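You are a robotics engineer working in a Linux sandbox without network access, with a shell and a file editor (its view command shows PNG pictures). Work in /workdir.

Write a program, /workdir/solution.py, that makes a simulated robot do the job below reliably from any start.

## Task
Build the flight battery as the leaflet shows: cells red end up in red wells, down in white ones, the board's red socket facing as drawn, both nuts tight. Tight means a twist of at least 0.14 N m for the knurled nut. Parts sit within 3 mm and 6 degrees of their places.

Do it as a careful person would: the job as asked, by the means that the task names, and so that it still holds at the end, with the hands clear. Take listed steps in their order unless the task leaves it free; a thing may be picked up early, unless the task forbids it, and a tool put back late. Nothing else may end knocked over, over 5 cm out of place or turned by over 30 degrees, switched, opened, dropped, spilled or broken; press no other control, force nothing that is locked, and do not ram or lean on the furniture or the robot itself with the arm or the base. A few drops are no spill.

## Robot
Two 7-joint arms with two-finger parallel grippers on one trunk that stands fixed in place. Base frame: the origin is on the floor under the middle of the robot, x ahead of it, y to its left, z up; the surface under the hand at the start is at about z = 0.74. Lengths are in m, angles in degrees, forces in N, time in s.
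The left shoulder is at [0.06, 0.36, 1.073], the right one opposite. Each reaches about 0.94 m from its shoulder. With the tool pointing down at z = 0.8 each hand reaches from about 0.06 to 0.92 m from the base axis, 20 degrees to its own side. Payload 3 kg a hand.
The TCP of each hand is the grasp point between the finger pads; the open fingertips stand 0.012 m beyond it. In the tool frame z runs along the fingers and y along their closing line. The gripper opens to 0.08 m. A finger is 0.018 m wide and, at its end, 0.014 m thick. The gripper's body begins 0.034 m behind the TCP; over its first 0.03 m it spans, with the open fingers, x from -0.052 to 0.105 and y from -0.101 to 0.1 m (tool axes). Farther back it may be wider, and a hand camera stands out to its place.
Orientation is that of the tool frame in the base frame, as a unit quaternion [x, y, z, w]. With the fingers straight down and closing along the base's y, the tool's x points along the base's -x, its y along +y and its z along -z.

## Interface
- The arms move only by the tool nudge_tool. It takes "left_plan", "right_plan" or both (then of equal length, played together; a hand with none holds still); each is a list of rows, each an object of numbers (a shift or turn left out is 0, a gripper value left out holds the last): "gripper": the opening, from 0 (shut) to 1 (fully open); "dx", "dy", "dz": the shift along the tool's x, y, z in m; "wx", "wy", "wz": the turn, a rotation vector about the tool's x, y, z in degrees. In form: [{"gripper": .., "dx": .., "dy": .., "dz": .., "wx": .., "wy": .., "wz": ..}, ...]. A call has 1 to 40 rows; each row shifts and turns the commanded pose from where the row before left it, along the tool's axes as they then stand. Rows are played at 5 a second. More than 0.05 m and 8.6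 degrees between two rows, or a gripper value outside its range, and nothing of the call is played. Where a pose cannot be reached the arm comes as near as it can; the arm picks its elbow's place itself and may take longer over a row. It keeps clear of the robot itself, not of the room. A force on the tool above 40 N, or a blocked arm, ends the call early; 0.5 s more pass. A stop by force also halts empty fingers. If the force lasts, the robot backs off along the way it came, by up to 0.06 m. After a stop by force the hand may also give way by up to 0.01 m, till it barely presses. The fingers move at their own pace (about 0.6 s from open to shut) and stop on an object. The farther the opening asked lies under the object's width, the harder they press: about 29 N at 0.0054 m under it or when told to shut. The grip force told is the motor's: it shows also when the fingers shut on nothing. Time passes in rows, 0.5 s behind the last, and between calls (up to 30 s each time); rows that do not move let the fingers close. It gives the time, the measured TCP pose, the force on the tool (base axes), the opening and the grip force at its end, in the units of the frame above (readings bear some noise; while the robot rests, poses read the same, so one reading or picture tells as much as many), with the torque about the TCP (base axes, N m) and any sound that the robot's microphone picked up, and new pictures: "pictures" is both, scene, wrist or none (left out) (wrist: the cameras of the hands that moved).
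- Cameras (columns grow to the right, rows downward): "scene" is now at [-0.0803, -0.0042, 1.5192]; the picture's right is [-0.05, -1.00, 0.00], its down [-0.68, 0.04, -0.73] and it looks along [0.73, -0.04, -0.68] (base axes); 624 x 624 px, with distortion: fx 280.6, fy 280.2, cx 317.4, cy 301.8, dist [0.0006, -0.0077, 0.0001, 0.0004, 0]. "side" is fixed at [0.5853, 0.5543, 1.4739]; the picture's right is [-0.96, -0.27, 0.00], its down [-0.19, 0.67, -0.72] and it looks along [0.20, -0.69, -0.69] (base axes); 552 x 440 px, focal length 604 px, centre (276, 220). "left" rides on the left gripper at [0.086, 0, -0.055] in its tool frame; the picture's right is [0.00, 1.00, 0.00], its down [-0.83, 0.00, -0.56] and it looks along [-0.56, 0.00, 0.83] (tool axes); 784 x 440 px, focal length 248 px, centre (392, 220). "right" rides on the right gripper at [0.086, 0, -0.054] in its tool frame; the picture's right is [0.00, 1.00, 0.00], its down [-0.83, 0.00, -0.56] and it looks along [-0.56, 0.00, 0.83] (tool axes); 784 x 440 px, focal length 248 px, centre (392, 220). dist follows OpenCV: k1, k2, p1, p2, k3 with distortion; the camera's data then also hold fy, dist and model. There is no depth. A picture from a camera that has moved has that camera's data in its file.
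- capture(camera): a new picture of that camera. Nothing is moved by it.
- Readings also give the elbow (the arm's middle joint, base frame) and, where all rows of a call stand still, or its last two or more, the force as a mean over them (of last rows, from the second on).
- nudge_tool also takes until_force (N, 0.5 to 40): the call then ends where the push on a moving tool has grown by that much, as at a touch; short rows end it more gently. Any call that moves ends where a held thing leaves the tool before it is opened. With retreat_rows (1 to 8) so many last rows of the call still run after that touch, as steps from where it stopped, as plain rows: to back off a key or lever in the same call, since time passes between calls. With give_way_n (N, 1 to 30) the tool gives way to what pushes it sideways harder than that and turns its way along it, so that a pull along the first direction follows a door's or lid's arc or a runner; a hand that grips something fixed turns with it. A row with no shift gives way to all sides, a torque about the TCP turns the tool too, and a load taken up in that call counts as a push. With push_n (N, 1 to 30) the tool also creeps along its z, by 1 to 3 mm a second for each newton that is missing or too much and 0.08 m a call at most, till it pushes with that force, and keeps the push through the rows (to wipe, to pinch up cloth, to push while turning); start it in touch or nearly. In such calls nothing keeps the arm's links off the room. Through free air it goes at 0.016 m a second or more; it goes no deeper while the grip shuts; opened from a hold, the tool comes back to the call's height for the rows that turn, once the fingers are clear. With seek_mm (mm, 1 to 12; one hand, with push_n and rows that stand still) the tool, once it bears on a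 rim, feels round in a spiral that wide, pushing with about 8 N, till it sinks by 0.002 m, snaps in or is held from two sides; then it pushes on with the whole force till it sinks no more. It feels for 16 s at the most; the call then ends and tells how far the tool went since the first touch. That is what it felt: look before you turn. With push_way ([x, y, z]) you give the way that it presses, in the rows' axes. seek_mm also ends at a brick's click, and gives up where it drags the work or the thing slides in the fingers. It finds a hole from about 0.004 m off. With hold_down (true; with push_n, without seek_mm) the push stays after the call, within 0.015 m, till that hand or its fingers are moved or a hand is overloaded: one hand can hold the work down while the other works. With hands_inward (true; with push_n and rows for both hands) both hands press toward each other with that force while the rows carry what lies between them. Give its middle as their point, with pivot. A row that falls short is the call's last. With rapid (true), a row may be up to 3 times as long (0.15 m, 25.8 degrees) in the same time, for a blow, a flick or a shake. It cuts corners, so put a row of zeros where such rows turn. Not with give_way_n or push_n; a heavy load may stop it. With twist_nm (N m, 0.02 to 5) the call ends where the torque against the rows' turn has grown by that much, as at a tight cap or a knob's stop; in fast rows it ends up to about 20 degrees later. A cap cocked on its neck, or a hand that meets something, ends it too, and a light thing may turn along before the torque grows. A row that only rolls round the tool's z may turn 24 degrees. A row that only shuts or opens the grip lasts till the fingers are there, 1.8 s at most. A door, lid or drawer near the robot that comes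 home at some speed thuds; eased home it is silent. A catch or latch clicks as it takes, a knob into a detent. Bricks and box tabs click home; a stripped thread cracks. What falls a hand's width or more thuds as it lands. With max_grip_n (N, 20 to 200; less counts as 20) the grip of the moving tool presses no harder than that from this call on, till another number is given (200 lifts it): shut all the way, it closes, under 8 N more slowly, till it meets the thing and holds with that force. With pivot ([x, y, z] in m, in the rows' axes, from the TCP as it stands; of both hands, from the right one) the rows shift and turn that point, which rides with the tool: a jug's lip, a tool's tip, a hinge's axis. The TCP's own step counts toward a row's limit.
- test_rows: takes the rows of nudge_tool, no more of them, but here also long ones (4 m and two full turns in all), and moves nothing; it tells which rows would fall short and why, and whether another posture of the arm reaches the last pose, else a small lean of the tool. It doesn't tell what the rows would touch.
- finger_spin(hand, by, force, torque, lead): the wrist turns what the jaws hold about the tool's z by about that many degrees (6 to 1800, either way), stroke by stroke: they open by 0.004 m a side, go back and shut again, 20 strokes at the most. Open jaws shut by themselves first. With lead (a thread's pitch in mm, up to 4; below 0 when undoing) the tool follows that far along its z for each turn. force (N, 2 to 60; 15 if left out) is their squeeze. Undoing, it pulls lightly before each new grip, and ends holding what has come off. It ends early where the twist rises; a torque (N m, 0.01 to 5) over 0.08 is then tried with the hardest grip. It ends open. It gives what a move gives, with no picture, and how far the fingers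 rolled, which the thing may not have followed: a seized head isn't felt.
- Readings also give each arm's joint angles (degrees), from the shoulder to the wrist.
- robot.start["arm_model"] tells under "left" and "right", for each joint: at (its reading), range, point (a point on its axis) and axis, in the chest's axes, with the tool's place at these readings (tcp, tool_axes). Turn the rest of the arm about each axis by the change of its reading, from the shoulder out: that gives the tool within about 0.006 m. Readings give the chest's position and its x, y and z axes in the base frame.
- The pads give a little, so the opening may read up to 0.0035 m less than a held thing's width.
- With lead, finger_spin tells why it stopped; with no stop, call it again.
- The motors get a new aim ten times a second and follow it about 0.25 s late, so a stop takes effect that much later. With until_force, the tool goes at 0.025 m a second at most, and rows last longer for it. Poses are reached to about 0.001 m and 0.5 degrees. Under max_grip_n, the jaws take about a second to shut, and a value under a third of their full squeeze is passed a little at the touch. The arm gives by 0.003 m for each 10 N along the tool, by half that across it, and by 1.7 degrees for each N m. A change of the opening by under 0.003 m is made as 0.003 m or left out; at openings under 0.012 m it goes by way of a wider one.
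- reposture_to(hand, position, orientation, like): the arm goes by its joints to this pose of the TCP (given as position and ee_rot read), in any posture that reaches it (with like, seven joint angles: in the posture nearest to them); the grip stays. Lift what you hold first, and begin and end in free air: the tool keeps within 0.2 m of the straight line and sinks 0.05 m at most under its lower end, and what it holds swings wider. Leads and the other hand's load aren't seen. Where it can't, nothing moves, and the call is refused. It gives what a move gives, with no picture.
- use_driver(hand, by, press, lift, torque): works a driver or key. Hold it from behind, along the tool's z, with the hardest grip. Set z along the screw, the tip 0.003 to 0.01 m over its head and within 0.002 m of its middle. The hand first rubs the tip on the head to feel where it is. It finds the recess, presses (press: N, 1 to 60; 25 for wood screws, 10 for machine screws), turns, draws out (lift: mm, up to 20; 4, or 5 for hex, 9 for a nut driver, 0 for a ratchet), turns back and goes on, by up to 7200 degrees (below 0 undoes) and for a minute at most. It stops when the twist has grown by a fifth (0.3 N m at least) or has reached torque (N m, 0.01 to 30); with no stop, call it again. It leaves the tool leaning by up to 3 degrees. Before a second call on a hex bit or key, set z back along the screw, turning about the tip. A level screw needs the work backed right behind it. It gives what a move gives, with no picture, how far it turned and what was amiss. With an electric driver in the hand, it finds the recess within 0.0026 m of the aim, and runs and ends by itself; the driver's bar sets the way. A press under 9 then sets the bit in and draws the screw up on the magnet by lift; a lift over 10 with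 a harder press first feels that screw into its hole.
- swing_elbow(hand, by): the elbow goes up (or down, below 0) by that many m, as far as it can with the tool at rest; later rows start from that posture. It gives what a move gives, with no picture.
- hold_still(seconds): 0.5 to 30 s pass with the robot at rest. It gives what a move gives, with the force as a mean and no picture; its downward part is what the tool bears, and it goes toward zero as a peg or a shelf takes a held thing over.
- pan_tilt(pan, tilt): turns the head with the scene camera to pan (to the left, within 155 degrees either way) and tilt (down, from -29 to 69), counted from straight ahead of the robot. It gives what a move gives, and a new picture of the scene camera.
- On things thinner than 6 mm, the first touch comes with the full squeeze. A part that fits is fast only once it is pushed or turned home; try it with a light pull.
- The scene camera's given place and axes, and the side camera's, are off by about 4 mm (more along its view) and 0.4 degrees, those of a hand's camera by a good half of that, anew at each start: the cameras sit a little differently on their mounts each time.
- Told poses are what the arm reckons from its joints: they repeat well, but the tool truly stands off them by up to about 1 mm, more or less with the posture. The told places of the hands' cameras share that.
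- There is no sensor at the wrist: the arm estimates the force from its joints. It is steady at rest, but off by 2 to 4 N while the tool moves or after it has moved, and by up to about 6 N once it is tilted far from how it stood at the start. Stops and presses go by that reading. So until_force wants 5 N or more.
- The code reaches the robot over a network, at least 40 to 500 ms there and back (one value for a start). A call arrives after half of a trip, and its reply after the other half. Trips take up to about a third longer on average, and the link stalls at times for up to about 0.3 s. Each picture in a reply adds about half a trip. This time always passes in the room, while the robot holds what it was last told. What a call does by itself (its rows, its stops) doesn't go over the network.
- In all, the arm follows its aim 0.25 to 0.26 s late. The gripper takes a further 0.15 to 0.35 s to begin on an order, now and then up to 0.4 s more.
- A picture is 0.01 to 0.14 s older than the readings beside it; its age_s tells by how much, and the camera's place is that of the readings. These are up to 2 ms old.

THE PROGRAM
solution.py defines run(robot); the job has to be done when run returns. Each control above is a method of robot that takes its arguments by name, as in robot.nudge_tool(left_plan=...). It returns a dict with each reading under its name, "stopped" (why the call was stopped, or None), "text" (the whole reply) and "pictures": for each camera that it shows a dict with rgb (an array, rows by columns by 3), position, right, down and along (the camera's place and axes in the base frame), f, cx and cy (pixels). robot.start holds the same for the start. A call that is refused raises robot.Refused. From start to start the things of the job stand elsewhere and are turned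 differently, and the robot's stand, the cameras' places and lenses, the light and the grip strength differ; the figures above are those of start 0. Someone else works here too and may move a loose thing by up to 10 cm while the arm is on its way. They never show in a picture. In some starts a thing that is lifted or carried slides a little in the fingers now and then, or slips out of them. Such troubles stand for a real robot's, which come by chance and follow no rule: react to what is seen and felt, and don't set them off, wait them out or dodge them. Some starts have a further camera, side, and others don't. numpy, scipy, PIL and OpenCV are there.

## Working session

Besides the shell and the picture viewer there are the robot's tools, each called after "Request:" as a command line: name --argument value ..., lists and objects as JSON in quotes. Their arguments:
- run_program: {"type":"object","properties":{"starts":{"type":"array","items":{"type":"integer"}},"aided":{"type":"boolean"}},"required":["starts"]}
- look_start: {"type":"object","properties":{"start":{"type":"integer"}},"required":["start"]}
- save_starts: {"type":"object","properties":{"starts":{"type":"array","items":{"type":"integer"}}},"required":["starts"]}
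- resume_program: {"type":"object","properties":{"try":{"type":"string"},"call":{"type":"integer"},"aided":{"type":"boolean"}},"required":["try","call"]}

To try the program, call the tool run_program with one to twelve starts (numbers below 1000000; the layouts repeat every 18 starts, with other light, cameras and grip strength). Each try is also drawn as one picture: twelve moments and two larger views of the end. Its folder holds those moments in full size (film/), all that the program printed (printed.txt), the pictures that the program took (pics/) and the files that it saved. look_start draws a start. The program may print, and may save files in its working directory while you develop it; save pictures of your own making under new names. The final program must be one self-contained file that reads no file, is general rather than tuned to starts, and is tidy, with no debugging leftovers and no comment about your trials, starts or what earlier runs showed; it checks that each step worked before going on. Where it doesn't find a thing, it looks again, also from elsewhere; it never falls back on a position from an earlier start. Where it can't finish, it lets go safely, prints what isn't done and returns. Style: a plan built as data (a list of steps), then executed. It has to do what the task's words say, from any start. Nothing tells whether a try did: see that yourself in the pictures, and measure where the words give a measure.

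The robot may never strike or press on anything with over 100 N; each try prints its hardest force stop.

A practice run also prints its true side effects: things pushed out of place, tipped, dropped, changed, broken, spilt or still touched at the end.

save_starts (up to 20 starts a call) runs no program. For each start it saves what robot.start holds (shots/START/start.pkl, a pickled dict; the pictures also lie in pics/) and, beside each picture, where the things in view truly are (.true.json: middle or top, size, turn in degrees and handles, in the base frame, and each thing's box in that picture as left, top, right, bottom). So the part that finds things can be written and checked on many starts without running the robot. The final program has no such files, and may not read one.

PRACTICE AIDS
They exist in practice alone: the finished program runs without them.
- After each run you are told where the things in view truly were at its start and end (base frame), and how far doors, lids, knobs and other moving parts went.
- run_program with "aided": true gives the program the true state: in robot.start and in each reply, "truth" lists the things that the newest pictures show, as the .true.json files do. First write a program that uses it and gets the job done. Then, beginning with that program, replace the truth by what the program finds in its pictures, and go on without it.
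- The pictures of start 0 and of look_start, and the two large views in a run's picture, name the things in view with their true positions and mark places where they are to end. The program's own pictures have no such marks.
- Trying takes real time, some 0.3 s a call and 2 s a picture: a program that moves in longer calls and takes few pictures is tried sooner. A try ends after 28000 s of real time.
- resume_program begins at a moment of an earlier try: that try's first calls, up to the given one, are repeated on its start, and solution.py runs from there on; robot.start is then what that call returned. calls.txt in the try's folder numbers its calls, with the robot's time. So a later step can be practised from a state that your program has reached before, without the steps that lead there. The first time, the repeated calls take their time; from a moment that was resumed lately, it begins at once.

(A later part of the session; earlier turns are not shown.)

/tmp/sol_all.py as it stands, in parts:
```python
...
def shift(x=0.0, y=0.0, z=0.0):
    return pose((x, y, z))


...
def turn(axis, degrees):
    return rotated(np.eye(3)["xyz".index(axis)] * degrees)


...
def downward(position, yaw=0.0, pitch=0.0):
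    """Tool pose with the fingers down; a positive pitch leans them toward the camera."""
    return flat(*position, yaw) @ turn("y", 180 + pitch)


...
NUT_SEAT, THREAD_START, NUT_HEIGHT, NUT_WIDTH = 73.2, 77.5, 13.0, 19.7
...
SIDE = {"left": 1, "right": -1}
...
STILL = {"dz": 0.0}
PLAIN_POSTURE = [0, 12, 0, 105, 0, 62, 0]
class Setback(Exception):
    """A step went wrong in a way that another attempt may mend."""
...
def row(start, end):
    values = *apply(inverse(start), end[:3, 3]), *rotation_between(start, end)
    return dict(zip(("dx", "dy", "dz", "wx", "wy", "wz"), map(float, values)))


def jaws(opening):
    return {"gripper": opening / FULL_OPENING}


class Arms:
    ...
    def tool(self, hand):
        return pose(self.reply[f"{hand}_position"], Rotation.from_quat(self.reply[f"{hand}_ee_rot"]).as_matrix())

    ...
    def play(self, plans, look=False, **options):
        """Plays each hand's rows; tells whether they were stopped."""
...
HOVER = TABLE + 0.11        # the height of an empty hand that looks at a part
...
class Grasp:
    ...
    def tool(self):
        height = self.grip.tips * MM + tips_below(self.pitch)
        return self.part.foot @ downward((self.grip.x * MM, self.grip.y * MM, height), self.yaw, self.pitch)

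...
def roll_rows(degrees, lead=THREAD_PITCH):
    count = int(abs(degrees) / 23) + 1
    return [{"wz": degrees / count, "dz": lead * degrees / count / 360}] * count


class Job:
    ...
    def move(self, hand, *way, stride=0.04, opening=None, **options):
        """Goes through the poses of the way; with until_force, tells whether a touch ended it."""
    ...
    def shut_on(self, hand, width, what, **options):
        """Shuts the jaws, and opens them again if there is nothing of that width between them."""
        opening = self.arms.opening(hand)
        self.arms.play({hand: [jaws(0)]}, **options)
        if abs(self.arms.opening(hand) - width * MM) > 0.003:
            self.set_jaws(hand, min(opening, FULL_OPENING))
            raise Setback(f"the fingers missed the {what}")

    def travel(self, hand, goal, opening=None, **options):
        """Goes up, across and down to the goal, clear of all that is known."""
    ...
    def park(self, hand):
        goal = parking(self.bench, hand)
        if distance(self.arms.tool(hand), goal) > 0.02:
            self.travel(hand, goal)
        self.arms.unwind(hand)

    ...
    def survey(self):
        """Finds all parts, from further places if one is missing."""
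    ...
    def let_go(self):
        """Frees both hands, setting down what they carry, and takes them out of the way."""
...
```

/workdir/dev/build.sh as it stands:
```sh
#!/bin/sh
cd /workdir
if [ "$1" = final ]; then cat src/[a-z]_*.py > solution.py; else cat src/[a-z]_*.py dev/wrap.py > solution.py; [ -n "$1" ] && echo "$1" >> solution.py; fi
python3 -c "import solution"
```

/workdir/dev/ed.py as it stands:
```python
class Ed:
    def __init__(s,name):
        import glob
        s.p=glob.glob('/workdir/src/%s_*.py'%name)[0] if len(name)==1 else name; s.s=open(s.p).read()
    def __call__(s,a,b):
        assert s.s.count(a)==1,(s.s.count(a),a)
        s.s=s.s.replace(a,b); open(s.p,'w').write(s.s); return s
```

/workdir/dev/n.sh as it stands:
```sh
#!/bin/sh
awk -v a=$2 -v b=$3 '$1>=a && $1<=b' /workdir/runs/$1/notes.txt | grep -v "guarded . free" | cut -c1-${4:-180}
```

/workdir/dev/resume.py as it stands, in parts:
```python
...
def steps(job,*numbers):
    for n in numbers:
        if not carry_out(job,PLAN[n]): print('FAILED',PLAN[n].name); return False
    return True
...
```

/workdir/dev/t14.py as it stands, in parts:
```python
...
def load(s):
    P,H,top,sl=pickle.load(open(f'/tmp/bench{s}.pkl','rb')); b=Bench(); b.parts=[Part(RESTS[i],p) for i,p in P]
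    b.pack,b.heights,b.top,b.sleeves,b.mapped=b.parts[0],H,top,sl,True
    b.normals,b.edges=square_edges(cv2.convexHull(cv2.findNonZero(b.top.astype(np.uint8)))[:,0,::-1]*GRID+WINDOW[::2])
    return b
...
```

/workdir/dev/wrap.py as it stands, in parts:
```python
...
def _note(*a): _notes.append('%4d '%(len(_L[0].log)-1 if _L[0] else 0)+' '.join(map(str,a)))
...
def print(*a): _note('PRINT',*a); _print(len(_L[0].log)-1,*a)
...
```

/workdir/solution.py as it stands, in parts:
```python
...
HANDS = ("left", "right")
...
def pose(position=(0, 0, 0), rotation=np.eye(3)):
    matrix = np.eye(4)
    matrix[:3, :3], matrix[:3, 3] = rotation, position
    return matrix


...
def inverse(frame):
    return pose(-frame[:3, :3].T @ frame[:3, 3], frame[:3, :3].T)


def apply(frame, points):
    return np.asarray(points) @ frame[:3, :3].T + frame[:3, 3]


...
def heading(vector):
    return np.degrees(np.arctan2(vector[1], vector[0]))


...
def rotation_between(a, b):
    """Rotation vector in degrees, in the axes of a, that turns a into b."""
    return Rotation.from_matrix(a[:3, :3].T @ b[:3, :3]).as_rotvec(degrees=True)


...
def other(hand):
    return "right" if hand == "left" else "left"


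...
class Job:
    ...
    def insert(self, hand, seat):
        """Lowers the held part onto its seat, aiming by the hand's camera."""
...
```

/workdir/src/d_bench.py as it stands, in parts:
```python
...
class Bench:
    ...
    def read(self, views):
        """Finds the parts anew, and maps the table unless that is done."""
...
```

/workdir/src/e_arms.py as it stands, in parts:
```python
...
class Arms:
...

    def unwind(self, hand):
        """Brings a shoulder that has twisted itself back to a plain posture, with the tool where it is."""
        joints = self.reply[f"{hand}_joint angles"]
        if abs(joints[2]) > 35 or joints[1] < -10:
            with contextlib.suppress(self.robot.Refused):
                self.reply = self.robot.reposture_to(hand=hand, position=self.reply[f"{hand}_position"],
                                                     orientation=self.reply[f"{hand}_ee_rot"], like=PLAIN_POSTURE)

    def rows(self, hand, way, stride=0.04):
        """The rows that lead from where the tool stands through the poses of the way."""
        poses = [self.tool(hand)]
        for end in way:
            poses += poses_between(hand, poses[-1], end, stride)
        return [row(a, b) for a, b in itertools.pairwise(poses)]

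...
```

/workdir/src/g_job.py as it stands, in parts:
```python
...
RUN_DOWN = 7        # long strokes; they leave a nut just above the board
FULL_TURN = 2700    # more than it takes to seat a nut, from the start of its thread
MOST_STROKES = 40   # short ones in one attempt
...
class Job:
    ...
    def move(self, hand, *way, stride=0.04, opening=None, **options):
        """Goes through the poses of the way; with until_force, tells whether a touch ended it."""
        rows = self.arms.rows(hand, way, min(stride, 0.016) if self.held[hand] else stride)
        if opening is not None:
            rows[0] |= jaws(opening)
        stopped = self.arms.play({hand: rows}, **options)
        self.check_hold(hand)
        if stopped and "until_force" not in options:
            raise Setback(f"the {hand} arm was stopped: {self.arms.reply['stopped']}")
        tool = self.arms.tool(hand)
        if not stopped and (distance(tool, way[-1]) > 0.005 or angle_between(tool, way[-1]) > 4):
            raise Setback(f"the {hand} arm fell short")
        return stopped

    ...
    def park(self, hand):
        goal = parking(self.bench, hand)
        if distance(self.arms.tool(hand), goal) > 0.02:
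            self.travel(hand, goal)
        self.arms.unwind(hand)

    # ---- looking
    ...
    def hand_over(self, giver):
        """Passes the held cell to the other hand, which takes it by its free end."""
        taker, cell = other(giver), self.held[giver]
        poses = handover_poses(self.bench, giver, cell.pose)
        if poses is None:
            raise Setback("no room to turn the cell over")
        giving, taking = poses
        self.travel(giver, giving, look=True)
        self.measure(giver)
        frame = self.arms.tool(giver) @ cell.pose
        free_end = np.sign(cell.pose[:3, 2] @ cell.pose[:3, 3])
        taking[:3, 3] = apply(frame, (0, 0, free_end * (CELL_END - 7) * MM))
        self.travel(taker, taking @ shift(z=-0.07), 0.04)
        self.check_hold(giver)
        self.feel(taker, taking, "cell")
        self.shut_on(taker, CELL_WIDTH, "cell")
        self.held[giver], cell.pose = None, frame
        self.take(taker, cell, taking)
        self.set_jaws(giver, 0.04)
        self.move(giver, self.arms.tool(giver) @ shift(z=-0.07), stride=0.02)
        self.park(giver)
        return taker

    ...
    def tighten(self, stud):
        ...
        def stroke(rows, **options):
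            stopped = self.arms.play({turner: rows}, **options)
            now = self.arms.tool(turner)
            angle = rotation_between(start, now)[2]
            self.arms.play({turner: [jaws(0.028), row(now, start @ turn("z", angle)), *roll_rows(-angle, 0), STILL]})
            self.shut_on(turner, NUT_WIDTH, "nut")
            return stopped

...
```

```bash
cd /workdir/dev; ./n.sh 034_start113 355 375 170; ./n.sh 034_start115 276 292 170; ./n.sh 034_start109 88 106 170; python3 - <<'E'
import pickle,numpy as np
for r,a,b in (('034_start113',360,371),('034_start115',280,289)):
  L=pickle.load(open(f'/workdir/runs/{r}/log.pkl','rb'))
  for i in range(a,b):
    e=L[i]; a=e['args']
    print(i,{k:(len(v) if isinstance(v,list) else v) for k,v in a.items()},e['left_gripper_width'],e['right_gripper_width'],e['left_position'],e['right_position'],e['left_contact_force'],e['right_contact_force'],(e['stopped'] or '')[:70])
E
```

```text
 369 PRINT tighten nut 2: the fingers missed the nut
 287 PRINT tighten nut 2: the fingers missed the nut
  88   measure r cell q0.63 n55/6 [ 1.7  0.1 25.5] moved [ 0.4 -0.1 -0. ] [-0.2 -0.1 -0. ] z 800.9 ERR [-0.5 -0.6] foot 0.4 yaw -94.0 tilt 179
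  88   locate base q0.79 n181/1  [630.5  -0.8 740.2] y-90.4 t[0. 0.] moved [-0.  -1.   0.1] ERR [-0.5  0.2] foot 0.2 yaw -90.0 tilt 0
  89    guarded r stop off [ 0.1 -0.2  3.3] F [1.3, 0.2, 0.4]
  91   locate base q0.77 n349/1  [630.4  -0.3 740.2] y-89.8 t[0. 0.] moved [-0.1  0.5 -0. ] ERR [-0.6  0.7] foot 0.2 yaw -90.0 tilt 0
  91   seated cell True q0.83 n65/2 [ 0.2 -0.1  0.1]
  91 STEP spacer t 218.8 real 173
  93   locate spacer q0.90 n278/1  [ 817.3 -362.4  740. ] y61.5 t[-0. -0.] moved [-3.1  1.1  0. ] ERR [0.3 0.6] foot 0.0 yaw -118.0 tilt 0
  93  grasp right spacer 4 x 0.0 w 58 tips 2.5 yaw 0 pitch 0
  95    guarded r stop off [-0.7 -1.2  8.8] F [0.9, 0.8, 1.3]
  96 PRINT spacer: the fingers met something on their way to the spacer
 104  survey missing [] ba0(630 -2 740 0.76) sp4(800 -293 740 0.76) bo5(757 -176 740 0.83) nu6(653 -140 740 1.00) nu6(676 -404 740 1.00)
 106   locate base q0.90 n84/17  [630.9  -0.8 740. ] y-89.9 t[-0. -0.] moved [1.2 1.4 0. ] ERR [-0.1  0.2] foot -0.0 yaw -90.0 tilt 0
 106   seated spacer False q0.00 n0/18 [0. 0. 0.]
360 {'left_plan': 3, 'pictures': 'none'} 0.0191 0.0187 [0.7256, 0.1727, 0.8278] [0.7203, 0.0761, 0.8322] [4.1, -1.3, 2.7] [-1.5, 3.8, 0.0] 
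361 {'left_plan': 6, 'pictures': 'none'} 0.0281 0.0187 [0.7246, 0.172, 0.8278] [0.721, 0.0738, 0.8321] [1.1, -1.2, -1.1] [-2.0, -0.8, 2.5] 
362 {'left_plan': 1, 'pictures': 'none'} 0.0187 0.0187 [0.7244, 0.1725, 0.8275] [0.7209, 0.0748, 0.8321] [2.4, -0.6, -0.8] [1.3, 1.9, 0.7] 
363 {'left_plan': 3, 'pictures': 'none'} 0.0191 0.0187 [0.7258, 0.1715, 0.8276] [0.7204, 0.0756, 0.8319] [1.3, -1.3, 3.7] [-3.3, 0.8, 5.2] 
364 {'left_plan': 6, 'pictures': 'none'} 0.0281 0.0187 [0.7244, 0.1723, 0.8274] [0.7209, 0.0738, 0.8321] [1.0, -1.5, 0.7] [-4.2, -3.4, 5.5] 
365 {'left_plan': 1, 'pictures': 'none'} 0.0191 0.0183 [0.7249, 0.1731, 0.8276] [0.721, 0.0747, 0.8321] [0.7, -0.8, 2.1] [-2.7, -3.7, 3.5] 
366 {'left_plan': 3, 'pictures': 'none'} 0.0 0.0187 [0.7258, 0.1761, 0.828] [0.7227, 0.0722, 0.8325] [1.7, 3.4, 0.2] [1.2, 2.7, 0.3] stopped in row 3 (left hand): the held thing left the tool; the comman
367 {'left_plan': 6, 'pictures': 'none'} 0.0281 0.0 [0.7254, 0.1715, 0.8279] [0.7218, 0.0746, 0.8356] [-0.3, -0.2, 0.1] [-1.2, 1.6, 4.6] stopped in row 6 (right hand): the held thing left the tool; the comma
368 {'left_plan': 1, 'pictures': 'none'} 0.0 0.0 [0.7254, 0.1715, 0.8279] [0.7221, 0.0744, 0.8355] [-0.3, -0.5, 0.1] [0.6, 2.4, 1.4] 
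369 {'left_plan': 1, 'pictures': 'none'} 0.0281 0.0 [0.7254, 0.1716, 0.8278] [0.7221, 0.0745, 0.8356] [-0.3, -0.5, 0.1] [0.6, 2.3, 1.4] 
370 {'left_plan': 1, 'pictures': 'none'} 0.0339 0.0 [0.7254, 0.1716, 0.8278] [0.7221, 0.0744, 0.8356] [-0.3, -0.5, 0.0] [0.6, 2.3, 1.5] 
280 {'right_plan': 1, 'pictures': 'none'} 0.0185 0.019 [0.736, 0.0458, 0.8294] [0.7071, -0.0489, 0.8277] [2.4, 2.8, -2.3] [-1.9, -0.8, -1.9] 
281 {'right_plan': 3, 'pictures': 'none'} 0.0185 0.0192 [0.7366, 0.0453, 0.8295] [0.7058, -0.0461, 0.8271] [4.9, -0.8, -1.8] [-5.9, 1.4, -0.1] 
282 {'right_plan': 6, 'pictures': 'none'} 0.0185 0.0281 [0.7353, 0.0451, 0.8294] [0.7091, -0.0499, 0.8282] [1.0, 3.3, 2.8] [-1.0, -0.8, -0.3] 
283 {'right_plan': 1, 'pictures': 'none'} 0.0185 0.0189 [0.7359, 0.046, 0.8293] [0.7074, -0.0503, 0.8284] [1.2, 0.6, -1.3] [-2.9, -2.4, 0.3] 
284 {'right_plan': 3, 'pictures': 'none'} 0.0189 0.0 [0.7379, 0.0503, 0.8296] [0.7088, -0.0548, 0.828] [-0.9, 4.2, 1.2] [-2.9, 0.0, -1.1] stopped in row 3 (right hand): the held thing left the tool; the comma
285 {'right_plan': 6, 'pictures': 'none'} 0.0186 0.0276 [0.7403, 0.0566, 0.8296] [0.7087, -0.0552, 0.8277] [1.1, 9.6, -1.8] [-2.6, -10.8, 2.7] 
286 {'right_plan': 1, 'pictures': 'none'} 0.0185 0.0 [0.7391, 0.0539, 0.8296] [0.708, -0.0517, 0.8274] [-2.0, 7.5, -1.1] [0.6, -6.8, 0.7] 
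287 {'right_plan': 1, 'pictures': 'none'} 0.0185 0.0279 [0.7392, 0.0519, 0.8304] [0.7066, -0.0473, 0.8275] [1.0, 6.2, 1.5] [-1.2, 0.2, -1.0] 
288 {'left_plan': 1, 'pictures': 'none'} 0.0244 0.0279 [0.7379, 0.05, 0.8296] [0.7066, -0.0474, 0.8276] [-0.2, 0.6, -0.9] [-1.2, 0.2, -1.0] 
```

```bash
cd /workdir/dev; cat t35.py; grep -l "missed the nut" ../runs/0[23]*/notes.txt | wc -l; grep -H "tighten.*:" ../runs/0[23]*/notes.txt | cut -c1-150; ls -d ../runs/02[5-9]* ../runs/03[014]* | wc -l; python3 - <<'E'
import pickle,numpy as np,sys
sys.path.insert(0,'/workdir')
from solution import *
for r in ('034_start113','034_start115','034_start110'):
  L=pickle.load(open(f'/workdir/runs/{r}/log.pkl','rb')); print(r)
  T=lambda e,h: pose(e[h+'_position'],Rotation.from_quat(e[h+'_ee_rot']).as_matrix())
  for i,e in enumerate(L):
    a=e['args']
    for h in HANDS:
        p=a.get(h+'_plan')
        if p and len(p) in (3,8) and set(p[0])<= {'wz','dz'} and p[0].get('wz',0)>2 and len(a)<=3:
            o=other(h); d=(T(e,h)-T(L[i-1],h))[:3,3]*1000
            print(i,h[0],len(p),'ang %.0f'%rotation_between(T(L[i-1],h),T(e,h))[2],'tz %.2f>%.2f'%(L[i-1][h+'_wrist_torque'][2],e[h+'_wrist_torque'][2]),'w',e[h+'_gripper_width'],'d',d.round(1),'F',e[h+'_contact_force'],'N',e[h+'_grasp_force'],'STOP'*bool(e['stopped']))
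E
```

```text
"""per nut: true turn in the run-down and in each short stroke"""
import pickle,glob,sys,numpy as np
for d in sorted(sum((glob.glob('/workdir/runs/%s*'%a) for a in sys.argv[1:]),[])):
    L=pickle.load(open(d+'/log.pkl','rb'))
    if 'truth' not in L[0]: continue
    def rel(e,c):
        n=min([t for t in e['truth'] if t['name']=='knurled nut'],key=lambda t:np.linalg.norm(np.array(t['centre'])-c)); b=[t for t in e['truth'] if t['name']=='pack base']
        return n['yaw']-(b[0]['yaw'] if b else 0)
    S={'left':[],'right':[]}
    for i,e in enumerate(L):
        for h in S:
            rows=e['args'].get(h+'_plan',[])
            if rows and set(rows[0])=={'wz','dz'} and rows[0]['wz']>0:
                cmd=sum(r.get('wz',0) for r in rows if r.get('wz',0)>0); c=np.array(e[h+'_position'])
                try: S[h].append((cmd,(rel(L[i-1],c)-rel(e,c)+40)%360-40,'twist_nm' in e['args'],bool(e['stopped'])))
                except Exception: pass
    for h,s in S.items():
        if s: print(d.split('_')[-1],h[0],'long %4.0f/%4.0f'%(sum(t for c,t,_,_ in s if c>100),sum(c for c,t,_,_ in s if c>100)),'total %4.0f'%sum(t for c,t,_,_ in s),' '.join('%.0f%s'%(t,'*' if st else '' if tw else '.') for c,t,tw,st in s if c<100))
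12
../runs/025_start55/notes.txt: 373 PRINT tighten nut 1: the nut doesn't come tight
../runs/034_start113/notes.txt: 369 PRINT tighten nut 2: the fingers missed the nut
../runs/034_start115/notes.txt: 287 PRINT tighten nut 2: the fingers missed the nut
63Traceback (most recent call last):
  File "<stdin>", line 5, in <module>
  File "/workdir/solution.py", line 1866, in print
    def print(*a): _note('PRINT',*a); _print(len(_L[0].log)-1,*a)
                                                 ^^^^^^^^^
AttributeError: 'NoneType' object has no attribute 'log'
```

```bash
cd /workdir/dev; cat > t60.py <<'E'
import pickle,numpy as np,sys,glob
sys.path.insert(0,'/workdir')
from solution import pose,Rotation,HANDS,other,rotation_between,apply,inverse
for r in sys.argv[1:]:
  L=pickle.load(open(f'/workdir/runs/{r}/log.pkl','rb')); print(r)
  T=lambda e,h: pose(e[h+'_position'],Rotation.from_quat(e[h+'_ee_rot']).as_matrix())
  for i,e in enumerate(L):
    a=e['args']
    for h in HANDS:
        p=a.get(h+'_plan')
        if p and len(p) in (3,8) and set(p[0])<= {'wz','dz'} and p[0].get('wz',0)>2 and len(a)<=3:
            o=other(h); d=(T(e,h)-T(L[i-1],h))[:3,3]*1000
            N=[t for t in L[i-1].get('truth',[]) if t['name']=='knurled nut']; off=[apply(inverse(T(L[i-1],k)),min(N,key=lambda t:np.linalg.norm(t['centre']-T(e,k)[:3,3]))['centre'])[0]*1000 for k in (h,o)] if N else [0,0]
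            print(i,h[0],len(p),'ang %.0f'%rotation_between(T(L[i-1],h),T(e,h))[2],'tz %.2f>%.2f'%(L[i-1][h+'_wrist_torque'][2],e[h+'_wrist_torque'][2]),'off %.1f %.1f'%tuple(off),'F',e[h+'_contact_force'],'STOP'*bool(e['stopped']))
E
python3 t60.py 034_start113 034_start115; python3 t35.py 034
```

```text
034_start113
239 r 3 ang 64 tz 0.08>0.01 off 0.5 7.7 F [0.1, -0.7, 1.8] 
242 r 3 ang 64 tz -0.17>0.07 off 0.3 7.9 F [-0.6, -1.0, 1.5] 
245 r 3 ang 64 tz 0.00>-0.02 off 1.4 8.1 F [2.4, 1.6, 1.6] 
248 r 3 ang 65 tz 0.00>-0.02 off 1.5 8.3 F [1.1, 0.8, 1.3] 
251 r 3 ang 64 tz 0.06>0.08 off 1.3 8.2 F [1.9, 0.7, 2.4] 
254 r 3 ang 64 tz -0.07>0.03 off 0.8 8.3 F [0.4, 0.9, 1.6] 
257 r 3 ang 64 tz -0.01>-0.09 off 0.8 8.3 F [0.8, 0.6, 2.2] 
260 r 3 ang 64 tz -0.15>0.19 off -0.4 8.2 F [-0.6, 0.9, 1.0] 
263 r 3 ang 64 tz -0.11>0.02 off -1.5 8.0 F [-0.7, 0.8, 1.7] 
266 r 3 ang 64 tz -0.08>0.07 off -0.4 8.2 F [-0.9, 1.6, 1.3] 
269 r 3 ang 64 tz -0.03>0.24 off 0.1 8.2 F [-1.4, -0.9, 1.3] 
272 r 3 ang 64 tz 0.11>0.10 off -0.5 8.2 F [-0.3, 0.6, 1.9] 
275 r 3 ang 64 tz -0.03>0.12 off -0.1 8.2 F [-2.2, 1.6, 2.2] 
278 r 8 ang 18 tz 0.00>-0.01 off -0.3 8.2 F [-1.1, 1.0, 1.4] STOP
281 r 8 ang 18 tz -0.06>-0.06 off 0.1 8.1 F [-0.1, 0.4, 1.2] STOP
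284 r 8 ang 24 tz 0.09>0.13 off 0.6 8.2 F [-0.7, 1.0, 0.5] 
287 r 3 ang 64 tz 0.01>0.06 off 0.9 8.3 F [-0.3, -0.3, 1.6] 
290 r 8 ang 3 tz 0.04>-0.09 off 0.0 8.3 F [-0.5, 0.7, 1.6] STOP
293 r 8 ang 22 tz 0.08>0.03 off 0.1 8.3 F [-0.6, 0.0, 1.4] STOP
296 r 8 ang 24 tz 0.09>0.10 off 0.5 8.3 F [1.1, 0.9, 1.6] 
299 r 3 ang 64 tz 0.05>0.34 off 0.1 8.3 F [-3.9, -0.1, 1.6] 
302 r 8 ang 8 tz -0.06>-0.06 off -1.4 8.0 F [0.7, 0.9, 0.4] STOP
305 r 8 ang 2 tz 0.00>0.03 off 0.3 8.2 F [-0.4, 1.0, 1.3] STOP
308 r 8 ang 24 tz 0.17>0.27 off 0.4 8.2 F [-0.7, 0.7, 1.7] 
311 r 3 ang 64 tz -0.01>0.09 off 0.2 8.7 F [0.0, 0.6, 0.6] 
314 r 8 ang 2 tz 0.03>0.00 off -0.7 8.0 F [0.1, 1.1, 0.9] STOP
317 r 8 ang 4 tz 0.08>0.12 off 0.2 8.0 F [0.3, 1.3, 0.8] STOP
320 r 8 ang 3 tz -0.03>-0.09 off 0.0 8.7 F [0.5, 2.0, 1.8] STOP
339 l 3 ang 64 tz 0.14>0.12 off -0.0 7.9 F [1.7, -1.0, -0.4] 
342 l 3 ang 64 tz 0.00>0.09 off -0.3 7.7 F [4.5, -1.1, 0.9] 
345 l 3 ang 64 tz 0.08>0.18 off 0.2 7.6 F [0.6, -0.9, 0.6] 
348 l 3 ang 64 tz 0.13>0.18 off 0.4 7.6 F [0.6, 1.0, 1.6] 
351 l 3 ang 64 tz 0.05>0.15 off -2.2 8.1 F [3.9, 0.2, 2.2] 
354 l 3 ang 64 tz 0.17>0.11 off -2.9 8.1 F [-0.4, 0.9, 3.4] 
357 l 3 ang 65 tz 0.09>0.08 off -4.1 8.8 F [3.6, -0.9, 0.6] 
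360 l 3 ang 64 tz 0.07>0.11 off -5.5 9.6 F [4.1, -1.3, 2.7] 
363 l 3 ang 64 tz -0.09>0.19 off -4.3 9.8 F [1.3, -1.3, 3.7] 
366 l 3 ang 64 tz 0.01>0.06 off -5.9 10.5 F [1.7, 3.4, 0.2] STOP
391 l 3 ang 64 tz 0.05>0.19 off -0.4 9.4 F [3.2, -1.8, 1.2] 
394 l 3 ang 64 tz 0.17>0.09 off -2.9 9.0 F [1.5, -2.9, 1.0] 
397 l 3 ang 64 tz -0.03>0.01 off -2.9 10.0 F [2.2, -1.2, 3.0] 
400 l 3 ang 65 tz 0.15>0.06 off -3.3 10.0 F [1.4, -1.2, 0.9] 
403 l 8 ang 1 tz 0.13>0.23 off -1.3 9.7 F [1.7, 1.5, -0.4] STOP
406 l 8 ang 1 tz 0.17>0.14 off -0.4 9.6 F [1.6, -0.7, 0.8] STOP
409 l 8 ang 1 tz 0.11>0.02 off -0.7 9.5 F [2.4, -0.3, 1.2] STOP
034_start115
202 l 3 ang 64 tz 0.19>0.18 off 0.0 7.7 F [0.3, -2.5, -0.9] 
205 l 3 ang 64 tz 0.17>0.09 off -0.9 7.8 F [-0.9, 0.3, -1.2] 
208 l 3 ang 64 tz 0.11>0.16 off 1.2 7.8 F [-1.4, 0.2, -0.6] 
211 l 3 ang 64 tz 0.08>0.11 off -0.2 7.9 F [0.2, -0.3, -1.0] 
214 l 3 ang 64 tz 0.04>0.18 off -0.3 7.9 F [0.9, -0.3, -0.9] 
217 l 3 ang 64 tz 0.25>0.43 off -0.1 7.8 F [3.2, -0.4, -0.6] 
220 l 3 ang 64 tz 0.21>0.27 off -0.0 7.8 F [2.4, -0.8, -0.4] 
223 l 3 ang 64 tz 0.13>0.35 off -0.9 7.7 F [4.2, -1.4, -0.8] 
226 l 3 ang 64 tz 0.16>0.57 off -0.7 7.8 F [3.0, -0.5, -0.7] 
229 l 3 ang 64 tz 0.13>0.35 off 0.7 7.9 F [2.9, -0.9, -0.8] 
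232 l 3 ang 64 tz 0.09>0.26 off -0.9 7.6 F [2.5, -1.1, 0.1] 
235 l 3 ang 64 tz 0.02>0.29 off 1.3 7.9 F [1.1, 0.1, -0.1] 
238 l 3 ang 64 tz 0.25>0.31 off -0.8 7.5 F [1.3, 0.1, -0.1] 
241 l 8 ang 1 tz 0.14>0.01 off -0.4 7.5 F [-0.5, 0.7, -1.1] STOP
244 l 8 ang 1 tz 0.04>0.05 off 0.3 7.6 F [-0.2, 0.8, -1.5] STOP
247 l 8 ang 1 tz 0.07>0.01 off -0.6 7.7 F [0.7, -0.5, -1.6] STOP
266 r 3 ang 64 tz 0.15>0.11 off 0.5 6.1 F [-0.5, 0.4, 0.3] 
269 r 3 ang 64 tz -0.01>0.19 off 0.4 6.0 F [-5.5, -1.3, 0.2] 
272 r 3 ang 64 tz 0.09>0.25 off 0.8 6.0 F [-5.4, -2.1, 0.0] 
275 r 3 ang 64 tz 0.15>0.14 off -0.6 6.7 F [-3.5, -1.5, 0.4] 
278 r 3 ang 64 tz 0.13>0.44 off -0.1 6.7 F [-6.5, -0.6, 0.7] 
281 r 3 ang 63 tz 0.07>0.30 off -3.8 6.8 F [-5.9, 1.4, -0.1] 
284 r 3 ang 64 tz 0.10>0.07 off -5.3 6.6 F [-2.9, 0.0, -1.1] STOP
309 r 3 ang 63 tz 0.03>0.30 off -0.5 6.5 F [-4.1, 1.0, -0.2] 
312 r 3 ang 63 tz 0.04>0.19 off -1.0 6.3 F [-4.1, 3.0, 0.1] 
315 r 3 ang 63 tz 0.10>0.37 off -2.5 6.5 F [-6.8, 1.1, -0.8] 
318 r 3 ang 63 tz -0.07>0.30 off -2.6 6.7 F [-5.6, 1.1, -0.7] 
321 r 3 ang 63 tz 0.09>0.23 off -1.7 6.5 F [-4.2, 3.3, 0.3] 
324 r 3 ang 64 tz -0.03>0.21 off -2.1 7.1 F [-6.3, 2.6, -1.2] 
327 r 3 ang 63 tz -0.01>0.27 off -1.9 6.9 F [-3.1, 0.9, 0.0] 
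330 r 8 ang 2 tz 0.10>-0.07 off -2.0 7.3 F [0.0, -1.2, -0.6] STOP
333 r 8 ang 2 tz -0.04>-0.07 off -1.2 7.7 F [-1.0, -0.2, -1.0] STOP
336 r 8 ang 18 tz 0.06>-0.10 off -1.0 7.3 F [-1.5, -0.4, -0.4] STOP
start108 l long 1885/1890 total 2164 64. 51. 62. 36. 33. 24. 7. 1. 0. 0. -1. 1. 1.
start108 r long 1893/1890 total 2337 64. 65. 63. 65. 64. 57. 59. 1. 2. 2. 0. 1. 1.
start109 l long 1881/1890 total 2321 64. 64. 62. 65. 64. 59. 46. 6. 3. 2. 2. 2. 1.
start109 r long 1884/1890 total 2165 63. 63. 47. 38. 32. 24. 14. 0. 0. 0. 0. 0. 0. 0.
start110 l long 1893/1890 total 2141 50. 64. 43. 35. 32. 8. 7. 4. 2. 1. 1. 1. 0.
start110 r long 1887/1890 total 2302 64. 64. 65. 63. 64. 53. 23. 9. 4. 1. 1. 2. 2.
start111 l long 1881/1890 total 2157 63. 56. 60. 36. 35. 13. 3. 3. 1. 3. 1. 1. 1.
start111 r long 1892/1890 total 2309 64. 61. 65. 64. 63. 55. 32. 6. 2. 1. 1. 2. 1.
start112 l long 1888/1890 total 2142 54. 62. 44. 35. 30. 6. 5. 5. 6. 4. 2. 0. 1.
start112 r long 1885/1890 total 2299 64. 64. 64. 62. 65. 63. 17. 5. 2. 3. 2. 1. 2.
start113 l long 1884/1890 total 2179 63. 63. 48. 37. 31. 9. 4. 7. 8. 10* 4. 3. 4. 4.
start113 r long 1895/1890 total 2298 64. 59. 64. 64. 63. 46. 16. 5. 3. 2. 3. 3. 3. 3. 3. 2.
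start114 l long 1891/1890 total 2160 65. 54. 64. 42. 35. 8. 1. 0. 0. 0. 0. 0. 0.
start114 r long 1890/1890 total 2307 65. 59. 65. 64. 64. 52. 40. 2. 2. 0. 0. 2. 2.
start115 l long 1888/1890 total 2324 64. 65. 63. 64. 65. 64. 36. 7. 2. 3. 2. 1. 0.
start115 r long 1888/1890 total 2160 63. 64. 50. 35. 33. 20. 8* -1. 0. 0. 0. 0. 0. 0.
start116 l long 1885/1890 total 2152 60. 63. 43. 34. 35. 16. 10. 1. 1. 1. 1. 1. 1.
start116 r long 1898/1890 total 2316 63. 64. 64. 65. 63. 60. 23. 9. 3. 1. 1. 1. 1.
start117 l long 1893/1890 total 2319 63. 64. 65. 64. 64. 59. 21. 9. 7. 4. 2. 2. 2.
start117 r long 1889/1890 total 2163 65. 64. 49. 45. 50. 1. 0. 0. 0. 0. 0. 0. 0.
start118 l long 1882/1890 total 2300 62. 64. 65. 64. 63. 58. 20. 4. 4. 4. 4. 4. 2.
start118 r long 1887/1890 total 2165 55. 62. 42. 35. 35. 32. 15. 0. 0. 1. 0. 0. 1.
```

```bash
cd /workdir/dev; cat > t61.py <<'E'
import pickle,numpy as np,sys,glob
sys.path.insert(0,'/workdir')
from solution import pose,Rotation,HANDS,other,rotation_between,apply,inverse,heading
np.set_printoptions(suppress=True,precision=1,linewidth=200)
r,a,b=sys.argv[1],int(sys.argv[2]),int(sys.argv[3])
L=pickle.load(open(f'/workdir/runs/{r}/log.pkl','rb'))
T=lambda e,h: pose(e[h+'_position'],Rotation.from_quat(e[h+'_ee_rot']).as_matrix())
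for i in range(a,b):
    e=L[i]; A=e['args']; B=[t for t in e['truth'] if t['name']=='pack base'][0]; N=[t for t in e['truth'] if t['name']=='knurled nut']
    print(i,[(k[0],len(v)) for k,v in A.items() if k.endswith('plan')],'base',np.array(B['centre'])*1000,B['yaw'],B['tilt'],*[(np.array(n['centre'])*1000,n['yaw']) for n in N],'|',*['%s %s y%.0f w%.1f'%(h[0],T(e,h)[:3,3]*1000,heading(T(e,h)[:3,1])-90,e[h+'_gripper_width']*1000) for h in HANDS])
E
python3 t61.py 034_start115 264 288 | sed 's/array//g'; python3 t61.py 034_start113 345 368 | sed 's/array//g'
```

```text
264 [('r', 7)] base [721.  -2. 780.] -107.0 0 (([735.,  44., 820.]), -82.0) (([708., -48., 820.]), 22.0) | l [735.4  44.7 829.3] y-106 w18.6 r [706.7 -47.6 827.7] y-255 w34.5
265 [('r', 1)] base [721.  -2. 780.] -107.0 0 (([735.,  44., 820.]), -83.0) (([707., -48., 820.]), 21.0) | l [735.4  44.6 829.3] y-106 w18.5 r [706.9 -47.5 827.9] y-255 w18.6
266 [('r', 3)] base [721.  -2. 780.] -107.0 0 (([735.,  44., 820.]), -83.0) (([707., -48., 820.]), -42.0) | l [735.6  44.5 829.3] y-106 w18.5 r [706.6 -47.5 827.6] y41 w18.6
267 [('r', 6)] base [721.  -2. 780.] -107.0 0 (([735.,  44., 820.]), -83.0) (([707., -48., 820.]), -42.0) | l [735.6  44.5 829.3] y-106 w18.5 r [707.3 -47.9 828. ] y-255 w28.6
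268 [('r', 1)] base [721.  -2. 780.] -107.0 0 (([735.,  44., 820.]), -83.0) (([708., -48., 820.]), -42.0) | l [735.7  44.6 829.3] y-106 w18.5 r [707.1 -47.8 827.9] y-255 w19.1
269 [('r', 3)] base [722.  -2. 780.] -107.0 0 (([735.,  44., 820.]), -83.0) (([708., -48., 820.]), -106.0) | l [735.7  44.7 829.3] y-106 w18.5 r [706.8 -47.5 827.9] y41 w19.1
270 [('r', 6)] base [721.  -2. 780.] -107.0 0 (([735.,  44., 820.]), -83.0) (([708., -48., 820.]), -106.0) | l [735.6  44.7 829.4] y-106 w18.5 r [707.3 -47.3 827.6] y-255 w28.1
271 [('r', 1)] base [722.  -2. 780.] -107.0 0 (([735.,  44., 820.]), -83.0) (([708., -48., 820.]), -105.0) | l [735.7  44.7 829.4] y-106 w18.6 r [707.3 -47.3 827.8] y-255 w19.0
272 [('r', 3)] base [722.  -2. 780.] -107.0 0 (([735.,  44., 820.]), -83.0) (([708., -48., 820.]), -155.0) | l [735.7  44.7 829.4] y-106 w18.5 r [706.5 -47.8 827.5] y41 w18.5
273 [('r', 6)] base [721.  -2. 780.] -107.0 0 (([735.,  44., 820.]), -83.0) (([708., -48., 820.]), -155.0) | l [735.6  44.7 829.4] y-106 w18.5 r [708.4 -47.8 828. ] y-255 w28.5
274 [('r', 1)] base [722.  -1. 780.] -106.0 0 (([736.,  45., 820.]), -82.0) (([709., -47., 820.]), -155.0) | l [735.8  45.  829.4] y-106 w18.6 r [708.3 -47.8 827.9] y-255 w18.9
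275 [('r', 3)] base [722.  -2. 780.] -107.0 0 (([735.,  44., 820.]), -83.0) (([708., -47., 820.]), 169.0) | l [735.8  44.6 829.4] y-106 w18.5 r [706.8 -47.2 827.9] y41 w18.6
276 [('r', 6)] base [722.  -1. 780.] -107.0 0 (([735.,  45., 820.]), -82.0) (([708., -47., 820.]), 169.0) | l [735.7  44.7 829.4] y-106 w18.5 r [708.3 -47.2 827.8] y-255 w28.5
277 [('r', 1)] base [722.  -1. 780.] -106.0 0 (([736.,  45., 820.]), -82.0) (([709., -47., 820.]), 169.0) | l [735.9  44.9 829.4] y-106 w18.6 r [708.1 -47.3 828.7] y-255 w18.9
278 [('r', 3)] base [722.  -1. 780.] -107.0 0 (([736.,  45., 820.]), -83.0) (([708., -47., 820.]), 135.0) | l [735.9  44.7 829.4] y-106 w18.5 r [707.3 -46.9 828.5] y41 w18.5
279 [('r', 6)] base [721.   0. 780.] -108.0 0 (([736.,  45., 820.]), -84.0) (([705., -46., 820.]), 133.0) | l [735.9  45.6 829.3] y-106 w18.5 r [707.2 -48.4 828. ] y-255 w28.5
280 [('r', 1)] base [721.   0. 780.] -108.0 0 (([736.,  46., 820.]), -84.0) (([707., -45., 820.]), 134.0) | l [736.   45.8 829.4] y-106 w18.5 r [707.1 -48.9 827.7] y-255 w19.0
281 [('r', 3)] base [722.   0. 780.] -108.0 0 (([736.,  45., 820.]), -84.0) (([707., -46., 820.]), 114.0) | l [736.6  45.3 829.5] y-106 w18.5 r [705.8 -46.1 827.1] y41 w19.2
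282 [('r', 6)] base [720.   0. 780.] -109.0 0 (([735.,  45., 820.]), -85.0) (([705., -46., 820.]), 113.0) | l [735.3  45.1 829.4] y-106 w18.5 r [709.1 -49.9 828.2] y-255 w28.1
283 [('r', 1)] base [721.   1. 780.] -108.0 0 (([736.,  46., 820.]), -84.0) (([707., -45., 820.]), 114.0) | l [735.9  46.  829.3] y-106 w18.5 r [707.4 -50.3 828.4] y-256 w18.9
284 [('r', 3)] base [731.   5. 780.] -99.0 0 (([738.,  52., 820.]), -75.0) (([723., -43., 820.]), 115.0) | l [737.9  50.3 829.6] y-105 w18.9 r [708.8 -54.8 828. ] y40 w0.0
285 [('r', 6)] base [730.  13. 780.] -103.0 0 (([741.,  59., 820.]), -79.0) (([719., -34., 820.]), 111.0) | l [740.3  56.6 829.6] y-105 w18.6 r [708.7 -55.2 827.7] y-255 w27.6
286 [('r', 1)] base [723.  11. 780.] -110.0 0 (([739.,  56., 820.]), -86.0) (([706., -34., 820.]), 104.0) | l [739.1  53.9 829.6] y-105 w18.5 r [708.  -51.7 827.4] y-255 w0.0
287 [('r', 1)] base [723.  10. 781.] -111.0 0 (([740.,  55., 820.]), -87.0) (([706., -35., 820.]), 104.0) | l [739.2  51.9 830.4] y-105 w18.5 r [706.6 -47.3 827.5] y-255 w27.9
345 [('l', 3)] base [723. 124. 780.] 87.0 0 (([726., 172., 820.]), -69.0) (([720.,  76., 820.]), -29.0) | l [726.  172.1 828.2] y-125 w18.7 r [720.3  75.  832.1] y88 w18.7
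346 [('l', 6)] base [723. 124. 780.] 87.0 0 (([726., 172., 820.]), -69.0) (([720.,  76., 820.]), -29.0) | l [725.4 171.1 828.1] y-61 w28.5 r [720.5  74.7 832.1] y88 w18.7
347 [('l', 1)] base [723. 124. 780.] 87.0 0 (([726., 172., 820.]), -68.0) (([720.,  76., 820.]), -29.0) | l [725.7 171.5 827. ] y-61 w19.1 r [720.5  74.7 832. ] y88 w18.7
348 [('l', 3)] base [723. 124. 780.] 87.0 0 (([726., 172., 820.]), -105.0) (([720.,  76., 820.]), -29.0) | l [725.  171.1 827.1] y-125 w18.7 r [720.1  75.1 831.8] y88 w18.7
349 [('l', 6)] base [724. 123. 780.] 86.0 0 (([727., 171., 820.]), -105.0) (([721.,  75., 820.]), -30.0) | l [725.9 172.6 829. ] y-61 w28.5 r [720.5  74.4 831.8] y88 w18.7
350 [('l', 1)] base [724. 123. 780.] 86.0 0 (([727., 171., 820.]), -105.0) (([720.,  75., 820.]), -30.0) | l [725.9 172.9 828.8] y-61 w19.1 r [720.4  74.6 831.8] y88 w18.7
351 [('l', 3)] base [723. 124. 780.] 86.0 0 (([726., 172., 820.]), -136.0) (([720.,  76., 820.]), -30.0) | l [726.8 172.2 828.7] y-124 w18.7 r [720.3  75.1 831.9] y88 w18.7
352 [('l', 6)] base [725. 122. 780.] 85.0 0 (([729., 170., 820.]), -137.0) (([721.,  75., 820.]), -31.0) | l [724.7 172.  827.7] y-61 w27.7 r [721.   74.  832.1] y88 w18.7
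353 [('l', 1)] base [724. 123. 780.] 86.0 0 (([727., 171., 820.]), -136.0) (([721.,  75., 820.]), -30.0) | l [725.3 173.4 827.4] y-61 w19.1 r [720.8  74.5 831.9] y88 w18.7
354 [('l', 3)] base [723. 123. 780.] 87.0 0 (([725., 171., 820.]), -144.0) (([721.,  75., 820.]), -29.0) | l [725.2 171.4 827.9] y-125 w18.7 r [720.6  75.3 831.9] y88 w18.7
355 [('l', 6)] base [724. 122. 780.] 86.0 0 (([727., 169., 820.]), -145.0) (([721.,  74., 820.]), -30.0) | l [725.1 172.2 827.5] y-61 w28.5 r [721.   73.9 832. ] y88 w18.7
356 [('l', 1)] base [724. 122. 780.] 86.0 0 (([728., 170., 820.]), -145.0) (([721.,  74., 820.]), -31.0) | l [725.5 173.4 827.5] y-61 w18.7 r [720.8  74.5 832. ] y88 w18.7
357 [('l', 3)] base [723. 122. 780.] 87.0 0 (([725., 170., 820.]), -148.0) (([721.,  74., 820.]), -30.0) | l [726.1 171.3 827.9] y-126 w18.7 r [720.7  75.1 832.1] y88 w18.7
358 [('l', 6)] base [724. 121. 780.] 87.0 0 (([727., 168., 820.]), -148.0) (([721.,  73., 820.]), -30.0) | l [724.7 173.1 827.3] y-61 w28.5 r [721.1  73.7 832.1] y88 w18.7
359 [('l', 1)] base [724. 121. 780.] 86.0 0 (([728., 169., 820.]), -149.0) (([721.,  73., 820.]), -31.0) | l [724.8 173.6 827.2] y-61 w18.7 r [720.7  74.7 831.9] y88 w18.7
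360 [('l', 3)] base [722. 122. 780.] 88.0 0 (([724., 170., 820.]), -154.0) (([720.,  74., 820.]), -29.0) | l [725.6 172.7 827.8] y-125 w19.1 r [720.3  76.1 832.2] y88 w18.7
361 [('l', 6)] base [723. 120. 780.] 88.0 0 (([725., 168., 820.]), -154.0) (([721.,  72., 820.]), -30.0) | l [724.6 172.  827.8] y-61 w28.1 r [721.   73.8 832.1] y88 w18.7
362 [('l', 1)] base [724. 121. 780.] 86.0 0 (([727., 169., 820.]), -154.0) (([721.,  73., 820.]), -31.0) | l [724.4 172.5 827.5] y-61 w18.7 r [720.9  74.8 832.1] y88 w18.7
363 [('l', 3)] base [723. 122. 780.] 87.0 0 (([725., 170., 820.]), -161.0) (([720.,  74., 820.]), -30.0) | l [725.8 171.5 827.6] y-125 w19.1 r [720.4  75.6 831.9] y88 w18.7
364 [('l', 6)] base [724. 120. 780.] 87.0 0 (([726., 168., 820.]), -161.0) (([721.,  72., 820.]), -31.0) | l [724.4 172.3 827.4] y-61 w28.1 r [720.9  73.8 832.1] y88 w18.7
365 [('l', 1)] base [724. 120. 780.] 86.0 0 (([728., 168., 820.]), -161.0) (([721.,  72., 820.]), -32.0) | l [724.9 173.1 827.6] y-61 w19.1 r [721.   74.7 832.1] y88 w18.3
366 [('l', 3)] base [718. 115. 780.] 96.0 0 (([712., 163., 820.]), -161.0) (([723.,  67., 820.]), -22.0) | l [725.8 176.1 828. ] y-125 w0.0 r [722.7  72.2 832.5] y88 w18.7
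367 [('l', 6)] base [725. 109. 780.] 88.0 0 (([727., 157., 820.]), -169.0) (([724.,  61., 820.]), -30.0) | l [725.4 171.5 827.9] y-61 w28.1 r [721.8  74.6 835.6] y88 w0.0
```

```bash
cd /workdir/dev; python3 - <<'E'
from ed import Ed
e=Ed('e')
a=e.s.index('    def unwind'); b=e.s.index('    def rows')
e(e.s[a:b],'''    def twisted(self, hand):
        joints = self.reply[f"{hand}_joint angles"]
        return abs(joints[2]) > 35 or joints[1] < -10

    def unwind(self, hand, tool):
        """Takes the tool to this pose by the joints, into a plain posture, if that can be done."""
        with contextlib.suppress(self.robot.Refused):
            self.reply = self.robot.reposture_to(hand=hand, position=tool[:3, 3].tolist(), like=PLAIN_POSTURE,
                                                 orientation=Rotation.from_matrix(tool[:3, :3]).as_quat().tolist())

''')
g=Ed('g')
g('''            raise Setback(f"the {hand} arm fell short")''','''            if tool[2, 3] > HOVER + 0.06:
                self.arms.unwind(hand, downward((0.52, 0.25 * SIDE[hand], 1.08)))
            raise Setback(f"the {hand} arm fell short")''')
g('''        self.arms.unwind(hand)
''','''        if self.arms.twisted(hand):
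            self.arms.unwind(hand, goal)
''')
g('''        giving, taking = poses
        self.travel(giver, giving, look=True)
''','''        giving, taking = poses
        self.travel(giver, downward(giving[:3, 3]))     # leaning over at arm's length would flip the wrist
        self.travel(giver, giving, look=True)
''')
g('''            now = self.arms.tool(turner)
            angle = rotation_between(start, now)[2]
            self.arms.play({turner: [jaws(0.028), row(now, start @ turn("z", angle)), *roll_rows(-angle, 0), STILL]})
            self.shut_on(turner, NUT_WIDTH, "nut")
''','''            angle = rotation_between(start, self.arms.tool(turner))[2]
            self.arms.play({turner: [jaws(0.03), *roll_rows(-angle, 0), STILL]})
            self.move(turner, start)
            self.shut_on(turner, NUT_WIDTH, "nut")
''')
g("FULL_TURN = 2700 ","FULL_TURN = 2500 ")
E
cat > e6.py <<'E'
def experiment(job):
    job.held={'left':None,'right':job.held['left']}; h='right'
    job.held[h].pose=shift(z=0.0255)@turn('x',0)
    try: job.park('left')
    except Setback as e: print(e)
    _note(job.arms.reply['left_joint angles'],job.arms.reply['left_position'])
    job.bench.tried=[]
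    job.let_go(); job.survey(); steps(job,7)
E
python3 resume.py 034_start119 83 e6.py; python3 - <<'E'
import pickle,zlib
J=pickle.loads(zlib.decompress(open('/workdir/runs/034_start119/jobs.pkl','rb').read())); print([(j['i'],j['step']) for j in J])
E
```

```text
state of call 76 step 7
[(0, 0), (5, 1), (15, 2), (26, 3), (37, 4), (48, 5), (59, 6), (70, 7)]
```

Request:
resume_program --try "034_start119" --call 83 --aided true

```text
start 119: the program ran to its end; ended at 276 s after 25 calls; force stops 0; side effects: none; picture: runs/035_start119/film.png
truly, at the start (base frame, m): 
truly, at the end (base frame, m): pack base middle [0.645, 0.151, 0.78], turned -90.0 degrees; flight cell middle [0.628, 0.175, 0.777], turned -136.0 degrees; flight cell middle [0.628, 0.151, 0.777], turned -70.0 degrees; flight cell middle [0.628, 0.127, 0.777], turned -35.0 degrees; flight cell middle [0.662, 0.151, 0.777], turned -15.0 degrees; flight cell middle [0.663, 0.175, 0.777], turned 65.0 degrees; flight cell middle [0.663, 0.127, 0.777], turned -74.0 degrees; cell spacer middle [0.813, -0.077, 0.746], turned 167.0 degrees; contact board middle [0.695, -0.037, 0.748], turned -89.0 degrees; knurled nut middle [0.583, 0.004, 0.746], turned -76.0 degrees; knurled nut middle [0.672, -0.12, 0.746], turned -92.0 degrees; cell holder middle [0.828, 0.19, 0.748], turned -90.0 degrees; timer cover middle [0.725, -0.5, 0.78], turned -90.0 degrees; receiver middle [0.72, -0.325, 0.767], turned -90.0 degrees; card holder middle [0.72, -0.325, 0.747], turned -90.0 degrees; flight battery leaflet middle [1.03, 0.075, 0.873], turned -89.0 degrees
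2 the left arm fell short
```

```bash
cd /workdir/dev; ./build.sh "PLAN[-1:-1]=[Step('again',Job.tighten,(-48.0,))]"
```

```text
(no output)
```

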